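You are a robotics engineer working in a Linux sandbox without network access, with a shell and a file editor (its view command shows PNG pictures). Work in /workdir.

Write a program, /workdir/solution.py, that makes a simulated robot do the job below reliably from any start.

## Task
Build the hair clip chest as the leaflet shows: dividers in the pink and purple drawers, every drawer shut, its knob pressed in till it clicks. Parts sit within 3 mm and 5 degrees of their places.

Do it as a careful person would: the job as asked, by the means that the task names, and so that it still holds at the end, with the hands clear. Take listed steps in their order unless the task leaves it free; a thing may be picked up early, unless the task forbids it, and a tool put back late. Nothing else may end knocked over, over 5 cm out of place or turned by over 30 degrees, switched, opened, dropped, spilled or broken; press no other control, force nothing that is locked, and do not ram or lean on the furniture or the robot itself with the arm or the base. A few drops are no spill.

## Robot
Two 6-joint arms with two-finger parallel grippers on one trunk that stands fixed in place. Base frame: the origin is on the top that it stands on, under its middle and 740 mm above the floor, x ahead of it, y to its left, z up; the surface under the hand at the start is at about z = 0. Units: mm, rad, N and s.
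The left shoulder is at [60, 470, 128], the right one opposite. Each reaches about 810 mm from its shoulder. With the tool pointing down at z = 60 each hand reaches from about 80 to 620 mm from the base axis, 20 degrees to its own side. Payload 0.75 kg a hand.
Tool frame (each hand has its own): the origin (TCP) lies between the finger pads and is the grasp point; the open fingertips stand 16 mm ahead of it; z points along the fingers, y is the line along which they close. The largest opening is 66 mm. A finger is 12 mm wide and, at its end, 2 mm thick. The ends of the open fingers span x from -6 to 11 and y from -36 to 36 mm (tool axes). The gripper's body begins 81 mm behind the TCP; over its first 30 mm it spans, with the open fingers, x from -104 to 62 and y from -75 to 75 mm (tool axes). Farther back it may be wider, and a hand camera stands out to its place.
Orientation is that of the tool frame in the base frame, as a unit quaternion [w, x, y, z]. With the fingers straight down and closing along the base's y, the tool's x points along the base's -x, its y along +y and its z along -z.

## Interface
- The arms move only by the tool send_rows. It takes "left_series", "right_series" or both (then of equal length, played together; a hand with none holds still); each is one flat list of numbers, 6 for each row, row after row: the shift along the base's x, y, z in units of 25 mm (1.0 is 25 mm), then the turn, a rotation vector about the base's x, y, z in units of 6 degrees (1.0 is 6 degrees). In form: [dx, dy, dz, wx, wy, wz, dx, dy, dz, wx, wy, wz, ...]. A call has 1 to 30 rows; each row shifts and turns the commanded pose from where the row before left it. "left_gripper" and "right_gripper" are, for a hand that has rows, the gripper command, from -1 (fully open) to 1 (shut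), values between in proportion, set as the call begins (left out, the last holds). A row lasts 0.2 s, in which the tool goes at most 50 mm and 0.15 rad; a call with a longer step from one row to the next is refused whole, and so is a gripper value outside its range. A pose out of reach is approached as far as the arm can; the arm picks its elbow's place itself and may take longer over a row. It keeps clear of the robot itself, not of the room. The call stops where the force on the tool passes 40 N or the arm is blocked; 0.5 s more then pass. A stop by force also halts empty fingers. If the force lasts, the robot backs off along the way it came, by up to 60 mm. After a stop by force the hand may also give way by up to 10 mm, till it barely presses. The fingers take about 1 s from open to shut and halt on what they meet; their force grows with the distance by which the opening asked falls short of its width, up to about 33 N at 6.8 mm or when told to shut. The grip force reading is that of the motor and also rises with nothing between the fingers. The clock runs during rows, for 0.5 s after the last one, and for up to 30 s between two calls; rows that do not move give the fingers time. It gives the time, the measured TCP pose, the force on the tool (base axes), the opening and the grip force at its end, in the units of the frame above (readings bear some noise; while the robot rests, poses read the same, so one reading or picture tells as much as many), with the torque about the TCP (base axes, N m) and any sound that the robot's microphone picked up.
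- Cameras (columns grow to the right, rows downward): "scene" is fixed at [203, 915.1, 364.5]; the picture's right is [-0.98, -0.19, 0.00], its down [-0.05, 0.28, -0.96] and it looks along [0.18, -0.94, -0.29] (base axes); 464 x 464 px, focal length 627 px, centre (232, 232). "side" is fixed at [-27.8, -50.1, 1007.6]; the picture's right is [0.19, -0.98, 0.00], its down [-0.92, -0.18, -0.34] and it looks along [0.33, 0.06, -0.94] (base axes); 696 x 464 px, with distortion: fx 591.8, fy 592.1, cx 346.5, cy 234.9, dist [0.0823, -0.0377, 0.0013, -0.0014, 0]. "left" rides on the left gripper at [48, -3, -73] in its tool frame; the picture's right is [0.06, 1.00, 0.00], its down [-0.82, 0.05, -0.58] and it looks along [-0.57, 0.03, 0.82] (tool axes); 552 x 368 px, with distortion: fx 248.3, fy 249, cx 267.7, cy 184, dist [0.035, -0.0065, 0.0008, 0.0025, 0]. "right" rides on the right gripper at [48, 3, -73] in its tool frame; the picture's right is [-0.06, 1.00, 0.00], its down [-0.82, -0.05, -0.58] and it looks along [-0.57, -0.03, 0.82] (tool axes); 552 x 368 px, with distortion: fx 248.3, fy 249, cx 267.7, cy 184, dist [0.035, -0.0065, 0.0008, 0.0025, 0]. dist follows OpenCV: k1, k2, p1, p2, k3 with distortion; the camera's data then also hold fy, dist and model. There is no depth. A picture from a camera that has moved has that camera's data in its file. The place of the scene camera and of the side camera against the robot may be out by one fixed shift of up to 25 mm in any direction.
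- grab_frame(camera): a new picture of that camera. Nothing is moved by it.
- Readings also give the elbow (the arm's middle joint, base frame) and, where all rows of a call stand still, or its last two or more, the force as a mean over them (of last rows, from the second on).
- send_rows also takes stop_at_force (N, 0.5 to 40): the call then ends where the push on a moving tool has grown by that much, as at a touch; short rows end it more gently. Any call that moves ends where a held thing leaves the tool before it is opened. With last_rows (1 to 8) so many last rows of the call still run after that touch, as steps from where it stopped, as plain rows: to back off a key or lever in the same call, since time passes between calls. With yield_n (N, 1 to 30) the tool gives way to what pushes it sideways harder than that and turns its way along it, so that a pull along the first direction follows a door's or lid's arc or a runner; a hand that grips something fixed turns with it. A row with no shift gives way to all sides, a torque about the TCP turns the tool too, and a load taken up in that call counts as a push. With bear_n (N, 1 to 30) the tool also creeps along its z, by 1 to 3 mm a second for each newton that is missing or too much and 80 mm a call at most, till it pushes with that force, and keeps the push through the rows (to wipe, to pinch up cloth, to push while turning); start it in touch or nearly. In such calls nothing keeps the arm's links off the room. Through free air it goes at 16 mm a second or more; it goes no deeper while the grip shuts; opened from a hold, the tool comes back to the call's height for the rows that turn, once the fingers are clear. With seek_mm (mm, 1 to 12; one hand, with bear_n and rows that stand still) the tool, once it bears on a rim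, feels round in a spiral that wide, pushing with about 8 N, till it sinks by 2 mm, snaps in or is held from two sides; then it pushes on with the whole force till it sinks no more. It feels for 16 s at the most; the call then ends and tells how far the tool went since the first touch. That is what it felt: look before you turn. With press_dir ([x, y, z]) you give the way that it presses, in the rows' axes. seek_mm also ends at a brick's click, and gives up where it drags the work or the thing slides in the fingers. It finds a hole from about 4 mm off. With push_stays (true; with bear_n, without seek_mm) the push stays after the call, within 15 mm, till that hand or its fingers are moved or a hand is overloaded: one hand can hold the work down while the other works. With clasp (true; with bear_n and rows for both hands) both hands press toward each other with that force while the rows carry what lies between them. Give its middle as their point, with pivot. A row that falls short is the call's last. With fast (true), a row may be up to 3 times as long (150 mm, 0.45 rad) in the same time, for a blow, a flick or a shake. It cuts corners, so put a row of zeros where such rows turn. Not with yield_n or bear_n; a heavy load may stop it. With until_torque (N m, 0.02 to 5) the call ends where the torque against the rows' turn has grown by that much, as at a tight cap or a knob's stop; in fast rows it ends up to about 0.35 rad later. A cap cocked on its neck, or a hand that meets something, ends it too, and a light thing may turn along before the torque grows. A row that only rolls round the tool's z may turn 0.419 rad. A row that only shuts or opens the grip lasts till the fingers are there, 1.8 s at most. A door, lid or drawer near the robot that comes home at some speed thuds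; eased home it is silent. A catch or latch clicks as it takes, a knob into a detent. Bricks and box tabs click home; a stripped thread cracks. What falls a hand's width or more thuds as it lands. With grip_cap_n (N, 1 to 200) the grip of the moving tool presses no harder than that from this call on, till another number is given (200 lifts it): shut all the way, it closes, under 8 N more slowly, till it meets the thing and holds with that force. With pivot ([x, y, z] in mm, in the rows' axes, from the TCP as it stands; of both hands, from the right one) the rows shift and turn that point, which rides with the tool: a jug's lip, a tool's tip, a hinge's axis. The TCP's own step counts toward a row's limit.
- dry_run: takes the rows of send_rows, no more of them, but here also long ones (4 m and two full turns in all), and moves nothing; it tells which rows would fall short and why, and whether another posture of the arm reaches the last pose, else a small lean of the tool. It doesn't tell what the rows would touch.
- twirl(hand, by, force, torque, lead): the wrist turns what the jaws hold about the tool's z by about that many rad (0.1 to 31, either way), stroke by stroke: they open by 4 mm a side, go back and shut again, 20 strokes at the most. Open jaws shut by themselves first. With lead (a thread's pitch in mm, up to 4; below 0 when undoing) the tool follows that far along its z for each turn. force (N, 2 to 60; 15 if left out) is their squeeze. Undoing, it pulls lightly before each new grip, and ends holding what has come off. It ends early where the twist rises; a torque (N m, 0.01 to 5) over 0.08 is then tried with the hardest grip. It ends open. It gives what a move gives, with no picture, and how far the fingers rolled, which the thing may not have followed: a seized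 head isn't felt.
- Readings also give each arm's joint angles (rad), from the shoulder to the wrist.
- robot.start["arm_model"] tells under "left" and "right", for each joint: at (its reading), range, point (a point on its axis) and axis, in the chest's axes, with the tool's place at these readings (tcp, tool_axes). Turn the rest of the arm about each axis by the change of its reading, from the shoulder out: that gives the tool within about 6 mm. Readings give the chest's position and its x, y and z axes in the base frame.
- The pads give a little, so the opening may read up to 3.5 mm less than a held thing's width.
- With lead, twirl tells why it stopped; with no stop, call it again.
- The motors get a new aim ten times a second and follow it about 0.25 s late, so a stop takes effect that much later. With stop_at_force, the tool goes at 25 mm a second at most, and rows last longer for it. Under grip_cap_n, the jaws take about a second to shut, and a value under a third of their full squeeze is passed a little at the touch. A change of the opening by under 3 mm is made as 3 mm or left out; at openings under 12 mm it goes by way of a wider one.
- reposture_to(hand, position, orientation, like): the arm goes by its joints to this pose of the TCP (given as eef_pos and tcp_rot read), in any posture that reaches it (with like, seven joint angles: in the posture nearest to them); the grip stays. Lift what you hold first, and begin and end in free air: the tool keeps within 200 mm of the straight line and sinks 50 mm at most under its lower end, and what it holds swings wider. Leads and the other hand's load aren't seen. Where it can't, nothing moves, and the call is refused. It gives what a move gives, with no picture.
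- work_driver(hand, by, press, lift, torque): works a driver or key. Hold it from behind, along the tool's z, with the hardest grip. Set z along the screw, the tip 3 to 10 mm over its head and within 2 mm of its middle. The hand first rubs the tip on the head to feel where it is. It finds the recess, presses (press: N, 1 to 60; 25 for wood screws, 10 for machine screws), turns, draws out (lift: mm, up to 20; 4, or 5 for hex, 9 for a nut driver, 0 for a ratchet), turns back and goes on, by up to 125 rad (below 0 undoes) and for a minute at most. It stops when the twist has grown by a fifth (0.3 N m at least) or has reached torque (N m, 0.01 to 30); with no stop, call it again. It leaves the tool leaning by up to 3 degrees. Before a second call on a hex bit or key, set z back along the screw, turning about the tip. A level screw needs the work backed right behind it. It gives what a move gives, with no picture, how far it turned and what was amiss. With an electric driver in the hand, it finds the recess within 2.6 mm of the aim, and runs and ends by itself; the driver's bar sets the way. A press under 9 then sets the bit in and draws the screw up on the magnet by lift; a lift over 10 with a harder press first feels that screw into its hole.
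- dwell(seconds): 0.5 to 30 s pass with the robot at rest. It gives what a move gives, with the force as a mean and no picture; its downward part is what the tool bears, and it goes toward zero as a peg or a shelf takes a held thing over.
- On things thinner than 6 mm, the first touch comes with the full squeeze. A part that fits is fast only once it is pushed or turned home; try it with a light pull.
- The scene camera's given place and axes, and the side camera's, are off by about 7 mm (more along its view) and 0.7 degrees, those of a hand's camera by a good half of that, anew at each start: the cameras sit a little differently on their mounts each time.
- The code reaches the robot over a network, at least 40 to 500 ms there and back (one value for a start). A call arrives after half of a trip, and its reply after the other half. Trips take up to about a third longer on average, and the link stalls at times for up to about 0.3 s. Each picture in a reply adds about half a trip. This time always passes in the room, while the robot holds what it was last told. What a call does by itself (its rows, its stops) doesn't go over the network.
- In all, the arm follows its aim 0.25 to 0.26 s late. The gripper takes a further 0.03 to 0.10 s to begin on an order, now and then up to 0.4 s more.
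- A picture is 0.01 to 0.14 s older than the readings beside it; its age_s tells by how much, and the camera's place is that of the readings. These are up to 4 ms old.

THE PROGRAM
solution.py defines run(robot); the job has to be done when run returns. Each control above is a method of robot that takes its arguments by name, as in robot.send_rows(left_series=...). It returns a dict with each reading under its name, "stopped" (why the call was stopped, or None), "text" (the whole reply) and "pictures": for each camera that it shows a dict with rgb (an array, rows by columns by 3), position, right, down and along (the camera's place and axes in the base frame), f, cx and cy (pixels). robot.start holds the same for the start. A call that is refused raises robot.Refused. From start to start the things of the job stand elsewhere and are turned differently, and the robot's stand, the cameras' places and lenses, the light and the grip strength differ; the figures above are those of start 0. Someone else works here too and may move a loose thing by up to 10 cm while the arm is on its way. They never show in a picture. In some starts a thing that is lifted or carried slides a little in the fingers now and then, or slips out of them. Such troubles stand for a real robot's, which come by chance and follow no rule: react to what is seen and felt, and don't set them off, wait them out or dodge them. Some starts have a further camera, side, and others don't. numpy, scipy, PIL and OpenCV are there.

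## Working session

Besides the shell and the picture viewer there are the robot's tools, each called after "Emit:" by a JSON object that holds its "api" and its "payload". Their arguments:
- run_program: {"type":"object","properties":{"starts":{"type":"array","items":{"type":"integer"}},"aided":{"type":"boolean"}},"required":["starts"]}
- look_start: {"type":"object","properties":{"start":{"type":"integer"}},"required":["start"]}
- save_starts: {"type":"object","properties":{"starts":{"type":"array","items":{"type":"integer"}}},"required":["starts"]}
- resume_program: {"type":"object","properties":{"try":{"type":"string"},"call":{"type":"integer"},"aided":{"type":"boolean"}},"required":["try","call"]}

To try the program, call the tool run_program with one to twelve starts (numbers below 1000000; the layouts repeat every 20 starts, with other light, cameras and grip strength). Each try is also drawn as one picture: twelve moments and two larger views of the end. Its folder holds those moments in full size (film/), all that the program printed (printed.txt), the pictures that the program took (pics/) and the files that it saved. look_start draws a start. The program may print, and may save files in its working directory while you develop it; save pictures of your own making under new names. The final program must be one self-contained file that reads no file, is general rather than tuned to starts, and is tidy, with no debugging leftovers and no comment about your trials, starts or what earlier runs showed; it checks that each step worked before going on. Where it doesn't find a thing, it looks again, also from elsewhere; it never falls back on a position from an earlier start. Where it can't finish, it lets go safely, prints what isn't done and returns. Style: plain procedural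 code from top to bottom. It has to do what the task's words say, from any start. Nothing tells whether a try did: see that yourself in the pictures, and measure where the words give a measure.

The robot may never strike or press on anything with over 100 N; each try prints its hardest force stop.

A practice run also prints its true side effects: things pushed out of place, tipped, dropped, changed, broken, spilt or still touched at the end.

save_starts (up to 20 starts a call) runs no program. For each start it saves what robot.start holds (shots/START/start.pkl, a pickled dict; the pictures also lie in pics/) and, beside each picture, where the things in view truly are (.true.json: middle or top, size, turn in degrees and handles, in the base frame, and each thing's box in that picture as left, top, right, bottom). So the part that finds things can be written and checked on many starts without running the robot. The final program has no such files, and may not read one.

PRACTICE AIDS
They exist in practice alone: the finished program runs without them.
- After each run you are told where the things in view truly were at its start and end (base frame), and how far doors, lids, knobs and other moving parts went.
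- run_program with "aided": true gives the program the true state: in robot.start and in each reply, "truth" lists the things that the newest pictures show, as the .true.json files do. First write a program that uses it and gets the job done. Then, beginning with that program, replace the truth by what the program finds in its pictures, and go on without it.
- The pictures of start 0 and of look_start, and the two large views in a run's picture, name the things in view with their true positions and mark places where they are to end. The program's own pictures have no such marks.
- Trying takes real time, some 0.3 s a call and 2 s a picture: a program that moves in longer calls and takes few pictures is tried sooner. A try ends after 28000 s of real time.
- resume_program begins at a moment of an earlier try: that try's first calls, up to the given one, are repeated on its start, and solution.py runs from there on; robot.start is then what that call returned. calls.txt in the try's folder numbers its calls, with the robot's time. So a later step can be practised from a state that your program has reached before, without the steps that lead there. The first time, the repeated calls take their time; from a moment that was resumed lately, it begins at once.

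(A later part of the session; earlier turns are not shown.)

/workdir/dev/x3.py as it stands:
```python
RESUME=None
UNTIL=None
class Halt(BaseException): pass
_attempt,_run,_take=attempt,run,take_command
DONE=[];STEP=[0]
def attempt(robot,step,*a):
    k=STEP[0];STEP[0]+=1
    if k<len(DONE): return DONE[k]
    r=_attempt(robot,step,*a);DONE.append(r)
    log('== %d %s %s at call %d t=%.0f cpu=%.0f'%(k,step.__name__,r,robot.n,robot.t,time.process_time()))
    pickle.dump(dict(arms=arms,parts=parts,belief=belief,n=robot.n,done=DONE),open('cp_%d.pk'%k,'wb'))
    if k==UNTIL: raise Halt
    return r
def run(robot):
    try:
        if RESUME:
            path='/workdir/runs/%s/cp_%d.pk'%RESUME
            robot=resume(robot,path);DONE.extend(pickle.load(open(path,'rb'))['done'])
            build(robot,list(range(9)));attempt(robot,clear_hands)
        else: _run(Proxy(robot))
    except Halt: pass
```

```bash
cd /workdir && wc -l src/* dev/x3.py dev/dbg.py && cat src/a_geo.py src/b_arm.py
```

```text
   83 src/a_geo.py
  267 src/b_arm.py
   96 src/c_model.py
  260 src/d_vis.py
  330 src/e_filter.py
  280 src/f_hands.py
  319 src/g_steps.py
   21 dev/x3.py
   73 dev/dbg.py
 1729 total
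"""Builds the hair clip chest in the order of its leaflet.

Every part has a model of its edges. The hand cameras fit these models, and one Kalman filter
keeps the parts' poses together with the errors of the arms' joints and the cameras' mounts.
Units are mm, rad and N unless a name says degrees; poses are 4 x 4 matrices.
"""
import cv2
import numpy as np
from scipy.spatial.transform import Rotation

X, Y, Z = np.eye(3)
DOWN = np.diag([-1.0, 1.0, -1.0, 1.0])
PAD = np.array([3.0, 0.0, 12.0])


class Trouble(Exception):
    """A step did not work out."""


# ---------------------------------------------------------------- geometry

def pose(position=(0, 0, 0), turn=(0, 0, 0)):
    T = np.eye(4)
    T[:3, :3] = cv2.Rodrigues(np.array(turn, float))[0]
    T[:3, 3] = position
    return T


def shift(x=0.0, y=0.0, z=0.0):
    return pose((x, y, z))


def spin(axis, degrees):
    return pose(turn=axis * np.radians(degrees))


def inverse(T):
    out = np.eye(4)
    out[:3, :3] = T[:3, :3].T
    out[:3, 3] = -T[:3, :3].T @ T[:3, 3]
    return out


def carry(T, points):
    return np.asarray(points, float) @ T[:3, :3].T + T[:3, 3]


def turn_of(T):
    return Rotation.from_matrix(T[:3, :3]).as_rotvec()


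def nudge(T, step):
    """T after a small shift and turn in its own axes."""
    return T @ pose(step[:3], step[3:])


def step_to(A, B):
    """The shift and turn, in A's axes, that take A to B."""
    D = inverse(A) @ B
    return np.r_[D[:3, 3], turn_of(D)]


def adjoint(T):
    A = np.zeros((6, 6))
    A[:3, :3] = A[3:, 3:] = T[:3, :3]
    A[:3, 3:] = np.cross(T[:3, 3], T[:3, :3].T).T
    return A


def heading(T):
    return np.degrees(np.arctan2(T[1, 0], T[0, 0]))


def wrap(degrees):
    return (degrees + 180) % 360 - 180


def unit(v):
    return v / (np.linalg.norm(v, axis=-1, keepdims=True) + 1e-12)


def norm(v):
    return float(np.linalg.norm(v))


# ---------------------------------------------------------------- arms

JOINTS = [0, 1, 3, 4, 5, 6]
STIFFNESS = np.array([230.0, 280.0, 270.0, 48.0, 80.0, 10.0])
LOCAL_ERROR = 0.0013
arms = {}
sounds = []


def chain(hand, q):
    """The tool's pose, and the joints' axes and places, at the joint angles q."""
    arm = arms[hand]
    T = shift(z=arm["trunk"])
    axes, places = np.zeros((6, 3)), np.zeros((6, 3))
    for j in range(6):
        axes[j] = T[:3, :3] @ arm["axes"][j]
        places[j] = carry(T, arm["places"][j])
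        joint = pose(turn=arm["axes"][j] * (q[j] - arm["home"][j]))
        joint[:3, 3] = arm["places"][j] - joint[:3, :3] @ arm["places"][j]
        T = T @ joint
    return T @ arm["tool"], axes, places


def jacobian(hand, q):
    """The tool's pose, and how the joints shift and turn it in its own axes."""
    T, axes, places = chain(hand, q)
    return T, np.r_[(np.cross(axes, T[:3, 3] - places) @ T[:3, :3]).T, (axes @ T[:3, :3]).T]


def weight_torque(hand, q):
    """Roughly what the arm's own weight puts on each joint, in N m."""
    T, axes, p = chain(hand, q)
    masses = [(1, 0.79, (p[1] + 2 * p[2]) / 3), (2, 0.32, (p[2] + p[3]) / 2), (3, 0.41, (p[3] + p[4]) / 2),
              (4, 0.12, (p[4] + p[5]) / 2), (5, 0.7, carry(T, (-10, 0, -110)))]
    torque = np.zeros(6)
    for link, mass, middle in masses:
        torque[:link + 1] += mass * 0.00981 * (np.cross(middle - p, -Z) * axes).sum(1)[:link + 1]
    return torque


def local_share(hand, q):
    """How much of the joint error found at the last look still holds at q."""
    return 0.93 * np.exp(-norm(q - arms[hand]["looked"]) / 0.6)


def joint_error(hand, q):
    arm = arms[hand]
    return arm["offset"] + arm["flex"] * weight_torque(hand, q) + arm["local"] * local_share(hand, q)


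def true_joints(hand):
    return arms[hand]["q"] + joint_error(hand, arms[hand]["q"])


def tool(hand):
    """Where the tool truly is, as far as the filter knows."""
    return chain(hand, true_joints(hand))[0]


def solve(hand, goal, q=None):
    """Joint angles that put the tool at goal (near q if given), or None."""
    if q is None:
        reach = carry(goal, (0, 0, -200)) - arms[hand]["places"][0]
        sign = arms[hand]["axes"][0][2]
        q = np.array([np.arctan2(reach[1], reach[0]) * sign, 0.1, 1.5, 0.0, 1.4, 0.0])
        across = inverse(chain(hand, q)[0]) @ goal
        roll = np.arctan2(across[1, 0] - across[0, 1], across[0, 0] + across[1, 1])
        q[5] = roll * jacobian(hand, q)[1][5, 5]
    q = q.copy()
    for _ in range(40):
        T, J = jacobian(hand, q)
        step = np.linalg.lstsq(J, step_to(T, goal), rcond=1e-7)[0]
        q += step / max(1.0, np.abs(step).max() / 0.3)
        if np.abs(step).max() < 1e-5:
            q[5] = (q[5] + np.pi) % (2 * np.pi) - np.pi
            return q if norm(step_to(T, goal)) < 0.1 else None
    return None


def read_pose(reply, hand):
    w, x, y, z = reply[hand + "_tcp_rot"]
    return pose(reply[hand + "_eef_pos"], Rotation.from_quat([x, y, z, w]).as_rotvec())


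def take_readings(reply):
    """Joins the coarse joint readings and the finer pose reading of each arm."""
    for hand, arm in arms.items():
        q = np.array(reply[hand + "_joint angles"])[JOINTS]
        T, J = jacobian(hand, q)
        weight = 1 / np.array([0.13] * 3 + [0.0008] * 3)
        A = np.r_[J * weight[:, None], np.eye(6) / 0.0006]
        b = np.r_[step_to(T, read_pose(reply, hand)) * weight, np.zeros(6)]
        arm["q"] = q + np.linalg.lstsq(A, b, rcond=None)[0]
        arm["width"] = reply[hand + "_width"]
    sounds.extend(line for line in reply["text"].split("\n") if line.startswith("heard"))


def set_up_arms(start):
    for hand in ("left", "right"):
        model = start["arm_model"][hand]
        tip = pose(model["tcp"], turn_of(np.array(model["tool_axes"]).T))
        arms[hand] = dict(axes=unit(np.array(model["axis"])[JOINTS]), places=np.array(model["point"])[JOINTS],
                          home=np.array(model["at"])[JOINTS], limits=np.array(model["range"])[JOINTS],
                          tool=tip, trunk=round(start["chest position"][2]), offset=np.zeros(6), flex=np.zeros(6),
                          local=np.zeros(6), looked=np.zeros(6), trim=np.zeros(6), way_out=[], leaning=None)
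    take_readings(start)


def friction(hand, q):
    """The middle and the half width of the lead that the command needs to move each joint."""
    load = weight_torque(hand, q)[1]
    middle = np.array([0, -0.002 - 0.003 * load, -0.0055, 0, -0.001, 0]) + arms[hand]["trim"]
    return middle, np.array([0.0025, 0.0085 + 0.0015 * abs(load), 0.0075, 0.0025, 0.004, 0.0025])


def send_rows(robot, hand, series, **options):
    """One call. A stop or a row that falls short leaves the command in doubt, and is trouble."""
    reply = robot.send_rows(**{hand + "_series": series}, **options)
    take_readings(reply)
    if reply["stopped"] or "out of reach" in reply["text"]:
        arms[hand]["command"] = chain(hand, arms[hand]["q"])[0]
        raise Trouble(reply["stopped"] or "the arm fell short")
    return reply


def send(robot, hand, commands):
    """Sends joint commands as rows of tool steps. Returns the last reply."""
    arm = arms[hand]
    rows, last = [], arm["command"]
    for q in commands:
        T = chain(hand, q)[0]
        row = np.r_[(T[:3, 3] - last[:3, 3]) / 25, np.degrees(turn_of(T @ inverse(last))) / 6]
        pieces = int(max(norm(row[:3]) / 1.9, norm(row[3:]) / 1.35)) + 1
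        rows += [row / pieces] * pieces
        last = T
    arm["command"] = last
    for first in range(0, len(rows), 30):
        series = [float(v) for v in np.ravel(rows[first:first + 30])]
        reply = send_rows(robot, hand, series)
    return reply


def drive(robot, hand, path, origin=None):
    """Follows a path of joint readings, leading each joint by its friction, and relaxes at the end.

    In free air, what is missed at the end trims the next command. A path from a given origin may touch things.
    """
    arm = arms[hand]
    commands, last = [], arm["q"] if origin is None else origin
    for q in path:
        middle, half = friction(hand, q)
        sense = np.sign(q - last) * (np.abs(q - last) > 2e-4)
        last = np.where(sense != 0, q, last)
        commands.append(q + middle + sense * half)
    reply = send(robot, hand, commands + [commands[-1]] * 2 + [path[-1] + middle])
    if origin is None:
        arm["trim"] += 0.6 * np.clip(path[-1] - arm["q"], -0.01, 0.01) * (sense != 0)
    return reply


def inch(robot, hand, miss):
    """Makes up a small miss (tool axes) with waist, elbow and wrist. The command only shifts, which it does exactly."""
    arm = arms[hand]
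    q, J = arm["q"], jacobian(hand, arm["q"])[1]
    moved, idle = [0, 2, 4], [1, 3, 5]
    step = np.zeros(6)
    step[moved] = np.linalg.solve(J[:3, moved].T @ J[:3, moved] + 900 * np.eye(3), J[:3, moved].T @ miss)
    sense = np.sign(step) * (np.abs(step) * np.linalg.norm(J[:3], axis=0) > 0.15)
    middle, half = friction(hand, q)
    now = solve(hand, arm["command"], q)
    commands = []
    for lead in (sense * half, sense * half, 0):
        change = q + step + middle + lead - now
        change[idle] = -np.linalg.solve(J[3:, idle].T @ J[3:, idle] + 0.01 * np.eye(3), J[3:, idle].T @ J[3:, moved] @ change[moved])
        commands.append(now + change)
    send(robot, hand, commands)
    arm["trim"] += 0.8 * np.clip(q + step - arm["q"], -0.006, 0.006) * (sense != 0)


def readings_for(hand, q):
    """What the joints read when they truly stand at q."""
    return q - joint_error(hand, q - arms[hand]["offset"])


def line(hand, q, goals, pace):
    """True joint angles along straight lines from q through the goals, at most pace mm apart."""
    path = []
    for goal in goals:
        T = chain(hand, q)[0]
        turn = step_to(T, goal)[3:]
        count = int(max(norm(goal[:3, 3] - T[:3, 3]), norm(turn) * 250) / pace) + 1
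        for f in np.arange(1, count + 1) / count:
            between = T @ pose(turn=turn * f)
            between[:3, 3] += (goal[:3, 3] - T[:3, 3]) * f
            q = solve(hand, between, q)
            if q is None:
                raise Trouble("a pose on the way is out of reach")
            path.append(q)
    return path


def move(robot, hand, *goals, pace=20.0):
    return drive(robot, hand, [readings_for(hand, q) for q in line(hand, true_joints(hand), goals, pace)])


def press(robot, hand, *goals, pace=2.0):
    """Aims at the goals in turn, from the first on. The soft joints give about 1 mm for each N."""
    q = solve(hand, goals[0], true_joints(hand))
    if q is None:
        raise Trouble("a pose is out of reach")
    return drive(robot, hand, [readings_for(hand, p) for p in line(hand, q, goals[1:], pace)], readings_for(hand, q))


def bear(robot, hand, q, start, end):
    """With the tool resting on something at the readings q, changes its push (N, base axes) from start to end."""
    T, J = jacobian(hand, q)
    middle, half = friction(hand, q)
    forces = np.linspace(start, end, int(norm(end - start) / 2.5) + 2)[1:]
    leads = np.r_[forces, forces[-1:]] @ T[:3, :3] @ J[:3] / 1000 / STIFFNESS
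    return send(robot, hand, q + middle + leads + np.clip(leads / 2, -half, half))


def strain(hand, *poses):
    """How near the poses bring the arm to its limits: 0 when at ease, infinite when out of reach."""
    total, limits = 0.0, arms[hand]["limits"]
    for T in poses:
        q = solve(hand, T)
        if q is None:
            return np.inf
        reading, elbow = readings_for(hand, q), chain(hand, q)[2][2]
        room = np.r_[reading - limits[:, 0], limits[:, 1] - reading, reading[2] - 0.45, reading[4] - 0.1, (elbow[1] + 505) / 100]
        if room.min() < 0.08:
            return np.inf
        total += (np.maximum(0, 1 - room / 0.45) ** 2).sum()
    return total


def settle(robot, hand, goal, within=0.5, point=(0, 0, 0)):
    """Brings a point of the tool to where the goal has it."""
    for _ in range(5):
        miss = carry(inverse(tool(hand)) @ goal, point) - point
        log('    settle', miss)
        if norm(miss) < within:
            break
        if norm(miss) > 2.5 or norm(step_to(tool(hand), goal)[3:]) > 0.012:
            move(robot, hand, goal)
        else:
            inch(robot, hand, miss)


def set_grip(robot, hand, width):
    """Asks for an opening in mm, 0 for the full squeeze, and waits for the fingers."""
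    if abs(arms[hand]["width"] - width) > 2:
        rows = 1 + int(abs(arms[hand]["width"] - width) / 16)
        send_rows(robot, hand, [0.0] * 6 * rows, **{hand + "_gripper": 1 - width / 33})


def take_command(robot, hand):
    """Gives the arm its present pose outright, so that its command is known from then on."""
    q = arms[hand]["q"]
    T = chain(hand, q + friction(hand, q)[0])[0]
    x, y, z, w = Rotation.from_matrix(T[:3, :3]).as_quat()
    take_readings(robot.reposture_to(hand=hand, position=T[:3, 3].tolist(), orientation=[w, x, y, z],
                                     like=np.insert(q, 2, 0.0).tolist()))
    arms[hand]["command"] = T
```

```bash
cd /workdir && cat src/c_model.py src/d_vis.py
```

```text
# ---------------------------------------------------------------- the parts' shapes
# A part's origin is the middle of its foot; x runs along its width and its front faces -y.

PLINTH, FLOOR, STOREY = 18.0, 4.3, 39.2
DRAWERS = ("purple", "green", "pink")
DRAWER_HEIGHT, HOLE_HEIGHT, SLOT_Y = 34.0, 17.0, 3.15


def tier_boxes(z):
    top = z + STOREY
    return [(-68, 68, -50, 50, z, z + FLOOR), (-68, -60, -50, 50, z, top), (60, 68, -50, 50, z, top),
            (-68, 68, 44.8, 50, z, top), (-3, 3, -50, 50, z, top)]


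DRAWER_BOXES = [(-28, 28, -47, 47, 0, 3), (-28, -25, -47, 47, 0, DRAWER_HEIGHT), (25, 28, -47, 47, 0, DRAWER_HEIGHT),
                (-28, 28, 44, 47, 0, DRAWER_HEIGHT), (-28, 28, -47, -41, 0, DRAWER_HEIGHT)]
KNOB_PROFILE = [(0.7, 0), (0.7, 1.3), (1.4, 2.05), (5.6, 2.05), (5.6, 4.8), (6.3, 4.8), (10.5, 3.3), (11.2, 3.3), (11.2, 6.7),
                (12, 7.5), (19.2, 7.5), (20.2, 6.7), (20.2, 0)]
BOXES = dict(base=tier_boxes(PLINTH) + [(-78, 78, -59, 59, 0, PLINTH)], tier=tier_boxes(0),
             top=[(-68, 68, -50, 50, 0, 10), (-33, 33, -6, 6, 26, 36)], divider=[(-24.5, 24.5, -1.5, 1.5, 0, 28)],
             purple=DRAWER_BOXES, green=DRAWER_BOXES, pink=DRAWER_BOXES, rack=[(-40, 40, -40, 40, -5, 7)],
             knob=[(-a, a, -b, b, 12, 19) for a, b in ((7.1, 2.4), (5.3, 5.3), (2.4, 7.1))]
             + [(-3.1, 3.1, -3.1, 3.1, 6, 6.5), (-2.5, 2.5, -2.5, 2.5, 6, 20), (-1, 1, -1, 1, 0, 6)])
COLOUR = dict(base="wood", tier="wood", top="wood", divider="white", purple="purple", green="green", pink="pink",
              knob="brass", rack=None)
COUNTS = dict(base=1, tier=2, top=1, purple=2, green=2, pink=2, divider=4, knob=6)
# How each kind may rest: on the table, on a tray, in a rack, or lying.
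RESTS = dict(base=[shift()], tier=[shift(z=4)], top=[shift(z=4)], purple=[shift(z=4)], green=[shift(z=4)], pink=[shift(z=4)],
             divider=[shift(z=5)], knob=[shift(z=6), shift(z=11) @ spin(Y, -90)])
shapes = {}


def inside(boxes, points):
    return ((points[:, None] > boxes[:, 0::2]) & (points[:, None] < boxes[:, 1::2])).all(2).any(1)


def hidden(boxes, eye, points):
    """Which points a box hides from the eye."""
    d = points - eye + 1e-9
    low, high = (boxes[:, 0::2] + 0.15 - eye) / d[:, None], (boxes[:, 1::2] - 0.15 - eye) / d[:, None]
    enter, leave = np.minimum(low, high).max(2), np.maximum(low, high).min(2)
    return ((enter < leave) & (enter < 1) & (leave > 0)).any(1)


def box_edges(boxes, spacing):
    """Samples of the outer edges: point, the normals of the two faces, the length that each stands for."""
    rows = []
    for box in boxes:
        for a in range(3):
            b, c = (a + 1) % 3, (a + 2) % 3
            length = box[2 * a + 1] - box[2 * a]
            count = max(1, int(round(length / spacing)))
            for i, j in ((0, 0), (0, 1), (1, 0), (1, 1)):
                for k in range(count):
                    point = np.zeros(3)
                    point[[a, b, c]] = box[2 * a] + (k + 0.5) * length / count, box[2 * b + i], box[2 * c + j]
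                    rows.append(np.r_[point, np.eye(3)[b] * (2 * i - 1), np.eye(3)[c] * (2 * j - 1), length / count])
    E = np.array(rows)
    p, m, n = E[:, :3], 0.2 * E[:, 3:6], 0.2 * E[:, 6:9]
    return np.unique(E[~(inside(boxes, p + m - n) | inside(boxes, p - m + n) | inside(boxes, p + m + n))].round(4), axis=0)


def round_edges(profile):
    """The like for a turned part: its rims, and the lines between narrow facets along it."""
    rows = []
    profile = np.array(profile, float)
    runs = unit(np.diff(profile, axis=0))
    for angle in np.arange(36) * 10.0:
        here, before, after = (spin(Z, angle + d)[:3, :3] for d in (0, -5, 5))
        normals = [np.array([dz, 0, -dr]) for dz, dr in runs]
        for k, ((z0, r0), (z1, r1)) in enumerate(zip(profile[:-1], profile[1:])):
            if k and runs[k - 1, 0] * runs[k, 1] < runs[k - 1, 1] * runs[k, 0] and (r0 > 4 or angle % 30 == 0):
                rows.append(np.r_[here @ (r0, 0, z0), here @ normals[k - 1], here @ normals[k], r0 / (5.7 if r0 > 4 else 1.9)])
            for f in (np.arange(int(z1 - z0)) + 0.5) / max(int(z1 - z0), 1):
                rows.append(np.r_[here @ (r0 + f * (r1 - r0), 0, z0 + f * (z1 - z0)), before @ normals[k], after @ normals[k], 1])
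    return np.array(rows)


def shape(kind):
    """A kind's boxes, edge samples (with a number for the line that each lies on) and bounds."""
    if kind not in shapes:
        boxes = np.array(BOXES[kind], float)
        E = round_edges(KNOB_PROFILE) if kind == "knob" else box_edges(boxes, 1.5 if kind == "divider" else 3.0)
        if kind == "base":
            E = E[(np.abs(E[:, 0]) < 69) | (np.abs(E[:, 1]) < 50.5)]
        if kind == "top":
            E = E[E[:, 2] < 11]
        if kind in DRAWERS:
            ring = [np.array([np.cos(a), 0, np.sin(a)]) for a in np.arange(12) * np.pi / 6]
            E = np.r_[E, [np.r_[2.6 * r + (0, -47, HOLE_HEIGHT), -Y, -r, 1.5] for r in ring]]
        lines = np.c_[E[:, 3:9].round(), (E[:, :3] * E[:, 3:6]).sum(1).round(), (E[:, :3] * E[:, 6:9]).sum(1).round()]
        E = np.c_[E, np.unique(lines + 0.0, axis=0, return_inverse=True)[1].ravel()]
        shapes[kind] = dict(boxes=boxes, edges=E, low=boxes[:, 0::2].min(0), high=boxes[:, 1::2].max(0))
    return shapes[kind]


# ---------------------------------------------------------------- pictures

# The finger's outline in tool axes, with y counted outward from the middle of its pad.
FINGER_LINES = np.array([[(13.35, 14.8, -13.9), (7.57, 2.83, 14.3)], [(8.48, 0.14, 16.0), (-2.0, -0.16, 15.4)],
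                         [(-2.9, 0.11, 14.6), (-21.26, 5.19, -36.1)]])
FINGER_HULLS = [[(8.5, 0, 16), (7.6, 2.8, 16), (-2.4, 0, 16), (19.7, 28, -45), (-30, 7.5, -60), (-30, 40, -60)],
                [(25.2, 5, -45), (25.2, 70, -45), (-30, 7.5, -60), (-30, 70, -60)]]
TABLE_CHROMA = np.array([0.32, 0.03])
LINE_ERROR = 0.1


def project(view, points):
    """Pixels of points given in the camera's axes."""
    z = np.maximum(points[..., 2], 1.0)
    x, y = points[..., 0] / z, points[..., 1] / z
    k1, k2, p1, p2, k3 = view["dist"]
    r = np.minimum(x * x + y * y, 3.0)
    g = 1 + r * (k1 + r * (k2 + r * k3))
    return np.stack([view["f"] * (x * g + 2 * p1 * x * y + p2 * (r + 2 * x * x)) + view["cx"] - 0.5,
                     view["fy"] * (y * g + p1 * (r + 2 * y * y) + 2 * p2 * x * y) + view["cy"] - 0.5], -1)


def rays(view, pixels):
    K = np.array([[view["f"], 0, view["cx"] - 0.5], [0, view["fy"], view["cy"] - 0.5], [0, 0, 1]])
    flat = cv2.undistortPoints(np.array(pixels, float).reshape(-1, 1, 2), K, np.array(view["dist"], float)).reshape(-1, 2)
    return np.c_[flat, np.ones(len(flat))]


def pixel_jacobian(view, T, points):
    """Pixels of a part's points, and how they move with small steps of the part."""
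    pixels = project(view, carry(T, points))
    steps = np.diag([1e-2] * 3 + [1e-4] * 3)
    return pixels, np.stack([(project(view, carry(nudge(T, s), points)) - pixels) / s.sum() for s in steps], -1)


def sample(image, pixels, how=cv2.INTER_LINEAR):
    grid = pixels.reshape(len(pixels), -1, 2).astype(np.float32)
    return cv2.remap(image, grid, None, how, borderMode=cv2.BORDER_REPLICATE).reshape(pixels.shape[:-1] + image.shape[2:])


def blur(image, sigma):
    return cv2.GaussianBlur(image.astype(np.float32), (0, 0), sigma)


def chroma(rgb):
    L = np.log(blur(rgb, 1.0) + 6)
    return np.dstack([L[..., 0] - L[..., 2], L[..., 1] - (L[..., 0] + L[..., 2]) / 2])


def balance_colours(hand, view):
    """Takes the table, the commonest bright and mildly warm colour, as the camera's reference."""
    c, light = chroma(view["rgb"]), blur(view["rgb"].mean(2), 1.0)
    table = (light > 0.6 * np.percentile(light, 90)) & (np.abs(c - TABLE_CHROMA) < (0.18, 0.1)).all(2)
    arms[hand]["cast"] = np.median(c[table], axis=0) - TABLE_CHROMA
    arms[hand]["light"] = float(np.median(light[table]))


def colour_mask(view, colour):
    """How much each pixel looks like the colour, from 0 to 1."""
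    if colour not in view:
        u, v = np.moveaxis(view["chroma"], 2, 0)
        light = blur(view["rgb"].mean(2), 0.7) / arms[view["hand"]]["light"]
        ridge = cv2.morphologyEx(light, cv2.MORPH_TOPHAT, np.ones((11, 11), np.uint8))
        margins = dict(ridge=[(0.3 - np.abs(u - 0.03)) / 0.06, (0.12 - np.abs(v)) / 0.05, (light - 0.72) / 0.15, (ridge - 0.25) / 0.15],
                       wood=[(u - 0.5) / 0.12, (v + 0.08) / 0.05, (0.2 * u + 0.05 - v) / 0.05],
                       brass=[(u - 0.62) / 0.12, (v - 0.2 * u + 0.02) / 0.03],
                       purple=[(-0.16 - v) / 0.08, (0.06 - u) / 0.1], pink=[(-0.13 - v) / 0.08, (u - 0.12) / 0.1],
                       green=[(v - 0.16) / 0.08, (0.25 - u) / 0.1],
                       white=[(0.2 - np.abs(u - 0.03)) / 0.06, (0.1 - np.abs(v)) / 0.05, (light - 0.66) / 0.12])[colour]
        view[colour] = (np.clip(0.5 + np.min(margins, axis=0), 0, 1) * view["free"]).astype(np.float32)
    return view[colour]


def finger_points(points, width):
    """Points of one finger's outline for both fingers, in tool axes."""
    one = np.array(points, float) + (0, width / 2, 0)
    return one * (1, -1, 1), one


def make_view(hand, picture):
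    arm = arms[hand]
    view = dict(picture, hand=hand, fy=picture.get("fy", picture["f"]), dist=picture.get("dist", [0.0] * 5))
    view["smooth"] = blur(view["rgb"], 0.7) * (110 / arm["light"])
    view["chroma"] = chroma(view["rgb"]) - arm["cast"]
    covered = np.zeros(view["rgb"].shape[:2], np.uint8)
    for hull in FINGER_HULLS:
        for points in finger_points(hull, arm["width"]):
            pixels = project(view, carry(inverse(arm["mount"]), points))
            cv2.fillConvexPoly(covered, cv2.convexHull(pixels.round().astype(np.int32)), 1)
    view["free"] = cv2.dilate(covered, np.ones((7, 7), np.uint8)) == 0
    return view


def in_view(view, points):
    """Which points (camera's axes) show in the picture, clear of the fingers."""
    pixels = project(view, points)
    height, width = view["free"].shape
    good = (points[..., 2] > 15) & (pixels > 3).all(-1) & (pixels < (width - 4, height - 4)).all(-1)
    at = np.where(good[..., None], pixels, 0).astype(int)
    return good & view["free"][at[..., 1], at[..., 0]]


def edge_offsets(image, pixels, normals, reach):
    """Along each normal: the offsets tried, where the change peaks (finely), and the change there."""
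    offsets = np.arange(-reach - 1, reach + 1.01, 0.5)
    line = pixels[:, None] + normals[:, None] * offsets[:, None]
    side = normals[:, None, ::-1] * (1, -1)
    profile = sum(sample(image, line + side * s, cv2.INTER_CUBIC) for s in (-1.2, 0, 1.2)) / 3
    change = np.linalg.norm(profile[:, 2:] - profile[:, :-2], axis=2)
    before, here, after = change[:, :-2], change[:, 1:-1], change[:, 2:]
    peaks = (here >= after) & (here > before)
    fine = offsets[2:-2] + 0.25 * peaks * (before - after) / np.minimum(before - 2 * here + after, -1e-6)
    return fine, here * peaks


def find_mount(hand, picture, reply):
    """Where the camera sits on the hand, from the outline of the open fingers. Returns its covariance."""
    arm = arms[hand]
    axes = np.array([picture["right"], picture["down"], picture["along"]]).T
    nominal = inverse(read_pose(reply, hand)) @ pose(picture["position"], turn_of(axes))
    arm["mount"] = nominal
    view = make_view(hand, picture)
    along = np.concatenate([[a + (b - a) * f for f in np.linspace(*span)]
                            for (a, b), span in zip(FINGER_LINES, ((0.03, 0.97, 20), (0.2, 0.8, 6), (0.03, 0.97, 20)))])
    ahead = along + 0.3 * np.repeat(unit(FINGER_LINES[:, 1] - FINGER_LINES[:, 0]), (20, 6, 20), axis=0)
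    points, further = np.vstack(finger_points(along, arm["width"])), np.vstack(finger_points(ahead, arm["width"]))
    seen = carry(inverse(nominal), points)
    tangents = unit(project(view, carry(inverse(nominal), further)) - project(view, seen))
    outward = tangents[:, ::-1] * (-1, 1) * np.sign(points[:, 1:2])
    light = np.log(blur(view["rgb"].max(2), 2.0) + 30)
    grid = np.stack(np.meshgrid(np.arange(-9, 10), np.arange(-9, 10), np.arange(-18, 19, 1.5)), -1).reshape(-1, 3)
    pixels = project(view, seen - grid[:, None])
    contrast = np.minimum(sample(light, pixels + 3 * outward) - sample(light, pixels - 3 * outward), 0.5).mean(1)
    mount = nudge(nominal, np.r_[grid[contrast.argmax()], 0, 0, 0])
    prior = np.diag(1 / np.array([5, 5, 7, 0.006, 0.006, 0.006]) ** 2)
    for reach in (5, 4, 3, 2, 2, 2):
        pixels, J = pixel_jacobian(view, np.eye(4), carry(inverse(mount), points))
        fine, change = edge_offsets(view["smooth"], pixels, outward, reach)
        dark = 1 / (sample(light, pixels[:, None] + outward[:, None] * (fine[..., None] - 2.5)) - 2.5) ** 4
        best = (change * dark).argmax(1)[:, None]
        miss, strength = np.take_along_axis(fine, best, 1)[:, 0], np.take_along_axis(change, best, 1)[:, 0]
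        A = -np.einsum("ni,nij->nj", outward, J)
        weight = np.minimum(strength / 20, 1) / (1 + (miss / (0.25 * reach)) ** 2)
        information = A.T @ (A * weight[:, None]) + prior
        mount = nudge(mount, np.linalg.solve(information, A.T @ (weight * miss) + prior @ step_to(mount, nominal)))
    arm["mount"] = mount
    return np.linalg.inv(information) + np.diag([0.3, 0.3, 0.6, 0.001, 0.001, 0.001]) ** 2


# ---------------------------------------------------------------- fitting a part to a picture

def skims_knob(eye, E):
    """Which edge samples of a knob lie on its silhouette: a ray just outside them misses the knob."""
    ray, normal = unit(E[:, :3] - eye), E[:, 3:6] + E[:, 6:9]
    outside = E[:, :3] + 0.3 * unit(normal - ray * (normal * ray).sum(1, keepdims=True))
    along = outside[:, None] + ray[:, None] * np.arange(-22, 22, 0.5)[:, None]
    return (np.hypot(along[..., 0], along[..., 1]) > np.interp(along[..., 2], *np.transpose(KNOB_PROFILE))).all(1)


def outline(view, kind, T, blockers):
    """The edge samples that show of a part at T in the camera's axes; blockers are other parts there."""
    eye = inverse(T)[:3, 3]
    E = shape(kind)["edges"]
    facing = np.stack([(unit(eye - E[:, :3]) * E[:, k:k + 3]).sum(1) for k in (3, 6)], 1)
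    keep = facing.prod(1) < 0 if kind == "knob" else facing.max(1) > 0.05
    keep &= in_view(view, carry(T, E[:, :3]))
    keep[keep] = skims_knob(eye, E[keep]) if kind == "knob" else ~hidden(shape(kind)["boxes"], eye, E[keep, :3])
    for other, place in blockers:
        into = inverse(place) @ T
        boxes, p, m, n = shape(other)["boxes"], E[keep, :3], E[keep, 3:6], E[keep, 6:9]
        touching = inside(boxes, carry(into, p + 1.6 * m - n)) | inside(boxes, carry(into, p + 1.6 * n - m))
        keep[keep] = ~(hidden(boxes, inverse(place)[:3, 3], carry(into, p)) | touching & (COLOUR[other] == COLOUR[kind]))
    E, facing = E[keep], facing[keep]
    pixels, J = pixel_jacobian(view, T, E[:, :3])
    tangents = project(view, carry(T, E[:, :3] + 0.1 * unit(np.cross(E[:, 3:6], E[:, 6:9])))) - pixels
    normals = unit(tangents[:, ::-1] * (-1, 1))
    onto_face = np.where((facing[:, 0] > facing[:, 1])[:, None], -E[:, 6:9], -E[:, 3:6])
    normals *= np.where((np.einsum("nij,nj->ni", J[..., :3], onto_face) * normals).sum(1) > 0, -1, 1)[:, None]
    return dict(points=E[:, :3], pixels=pixels, normals=normals, J=J, rim=facing.min(1) < 0, line=E[:, 10].astype(int),
                size=np.minimum(np.linalg.norm(tangents, axis=1) * 10 * E[:, 9] / 6, 1),
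                tinted=(E[:, 2] > PLINTH + 0.1) | (kind != "base"))


def edge_maps(view, sigma):
    """For each of eight directions, how near each pixel is to an edge across that direction."""
    if "edges" not in view:
        gx, gy = cv2.Sobel(view["smooth"], -1, 1, 0) / 8, cv2.Sobel(view["smooth"], -1, 0, 1) / 8
        xx, xy, yy = (gx * gx).sum(2), (gx * gy).sum(2), (gy * gy).sum(2)
        across = [np.sqrt(np.abs(xx * c * c + 2 * xy * c * s + yy * s * s))
                  for c, s in ((np.cos(a), np.sin(a)) for a in np.arange(8) * np.pi / 8)]
        view["edges"] = [np.where(view["free"], np.clip((across[k] - 1.3 * across[(k + 4) % 8] - 0.6) / 4, 0, 1), 0.15)
                         for k in range(8)]
    if ("edges", sigma) not in view:
        view["edges", sigma] = np.vstack([blur(image, sigma) for image in view["edges"]])
    return view["edges", sigma]


def search(view, kind, T, spread, blockers):
    """Narrows a wide guess (T, with covariance spread) down by rounds of random tries."""
    rng = np.random.default_rng(0)
    height, width = view["free"].shape
    tint = np.where(view["free"], colour_mask(view, COLOUR[kind]), 0.5)
    for _ in range(9):
        edge = outline(view, kind, T, blockers)
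        if len(edge["points"]) < 12:
            break
        pick = rng.permutation(len(edge["points"]))[:140]
        pixels, normals, J, rim, tinted = (edge[key][pick] for key in ("pixels", "normals", "J", "rim", "tinted"))
        scatter = np.sqrt(np.einsum("nij,jk,nik->", J, spread, J) / len(J) / 2)
        if scatter < 0.8:
            break
        sigma = 1.0 if scatter < 3 else 2.0 if scatter < 8 else 4.0
        tries = rng.standard_normal((1500, 6)) @ np.linalg.cholesky(spread).T
        at = np.clip(pixels + np.einsum("nij,kj->kni", J, tries), 0, (width - 1, height - 1))
        layer = np.round(np.arctan2(normals[:, 1], normals[:, 0]) / np.pi * 8) % 8 * height
        score = sample(edge_maps(view, sigma), at + np.c_[0 * layer, layer]).mean(1) * (1 + sigma / 2)
        soft = blur(tint, sigma)
        score += (sample(soft, at - normals * sigma) * tinted).mean(1)
        score -= (sample(soft, at + normals * (1 + 1.5 * sigma)) * rim * tinted).mean(1) * 0.7
        best = tries[np.argsort(-score)[:25]]
        T, spread = nudge(T, best[:8].mean(0)), np.cov(best.T) + 0.1 * spread
    return T


def refine(view, kind, T, guess, spread, blockers):
    """Draws the part's edges onto those of the picture. Returns the fit, or None if too little shows."""
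    tint, prior = colour_mask(view, COLOUR[kind]), np.linalg.inv(spread)
    for reach in (3, 2.5, 2, 1.5, 1.5):
        edge = outline(view, kind, T, blockers)
        pixels, normals = edge["pixels"], edge["normals"]
        if len(pixels) < 12:
            return None
        fine, change = edge_offsets(40 * blur(tint, 0.7)[..., None] if kind == "knob" else view["smooth"], pixels, normals, reach)
        coloured = sample(tint, pixels[:, None] + normals[:, None] * (fine[..., None] - 1.5))
        coloured = np.where(edge["tinted"][:, None] & (kind != "divider"), np.minimum(1.0, 0.1 + 2 * coloured), 1.0)
        if kind == "knob":
            coloured *= 1 - sample(tint, pixels[:, None] + normals[:, None] * (fine[..., None] + 2.5))
        merit = np.clip(change / 8 - 0.2, 0, 1) * coloured
        best = (merit * np.exp(-0.5 * (fine / (0.7 * reach)) ** 2)).argmax(1)[:, None]
        miss, merit = np.take_along_axis(fine, best, 1)[:, 0], np.take_along_axis(merit, best, 1)[:, 0]
        A, step = np.einsum("ni,nij->nj", normals, edge["J"]), np.zeros(6)
        if kind == "knob":
            # Brass glints, so its colour gives the edge, and that lies a little off all round.
            share = 0.85 * merit / (merit.sum() + 1e-6)
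            A, miss = 0.6 * (A - share @ A), 0.6 * (miss - share @ miss)
        for _ in range(4):
            weight = merit * edge["size"] / (1 + ((miss - A @ step) / (0.25 * reach)) ** 2) / 0.35 ** 2
            step = np.linalg.solve(A.T @ (A * weight[:, None]) + prior, A.T @ (weight * miss) + prior @ step_to(T, guess))
        T, miss = nudge(T, step), miss - A @ step
    matched = np.minimum(4 * merit, 1) * np.exp(-0.5 * (miss / 0.6) ** 2) * edge["size"]
    weight /= 1 + np.bincount(edge["line"], weight)[edge["line"]] * (A[:, :3] ** 2).sum(1) * LINE_ERROR ** 2
    U, strength, V = np.linalg.svd(A * np.sqrt(weight)[:, None], full_matrices=False)
    return dict(kind=kind, pose=T, rows=strength[:, None] * V, miss=U.T @ (np.sqrt(weight) * miss), support=matched.sum(),
                quality=matched.sum() / edge["size"].sum(), pixels=pixels, matched=matched / edge["size"])


def fit_part(view, kind, guess, spread, blockers):
    return refine(view, kind, search(view, kind, guess, spread, blockers), guess, spread, blockers)
```

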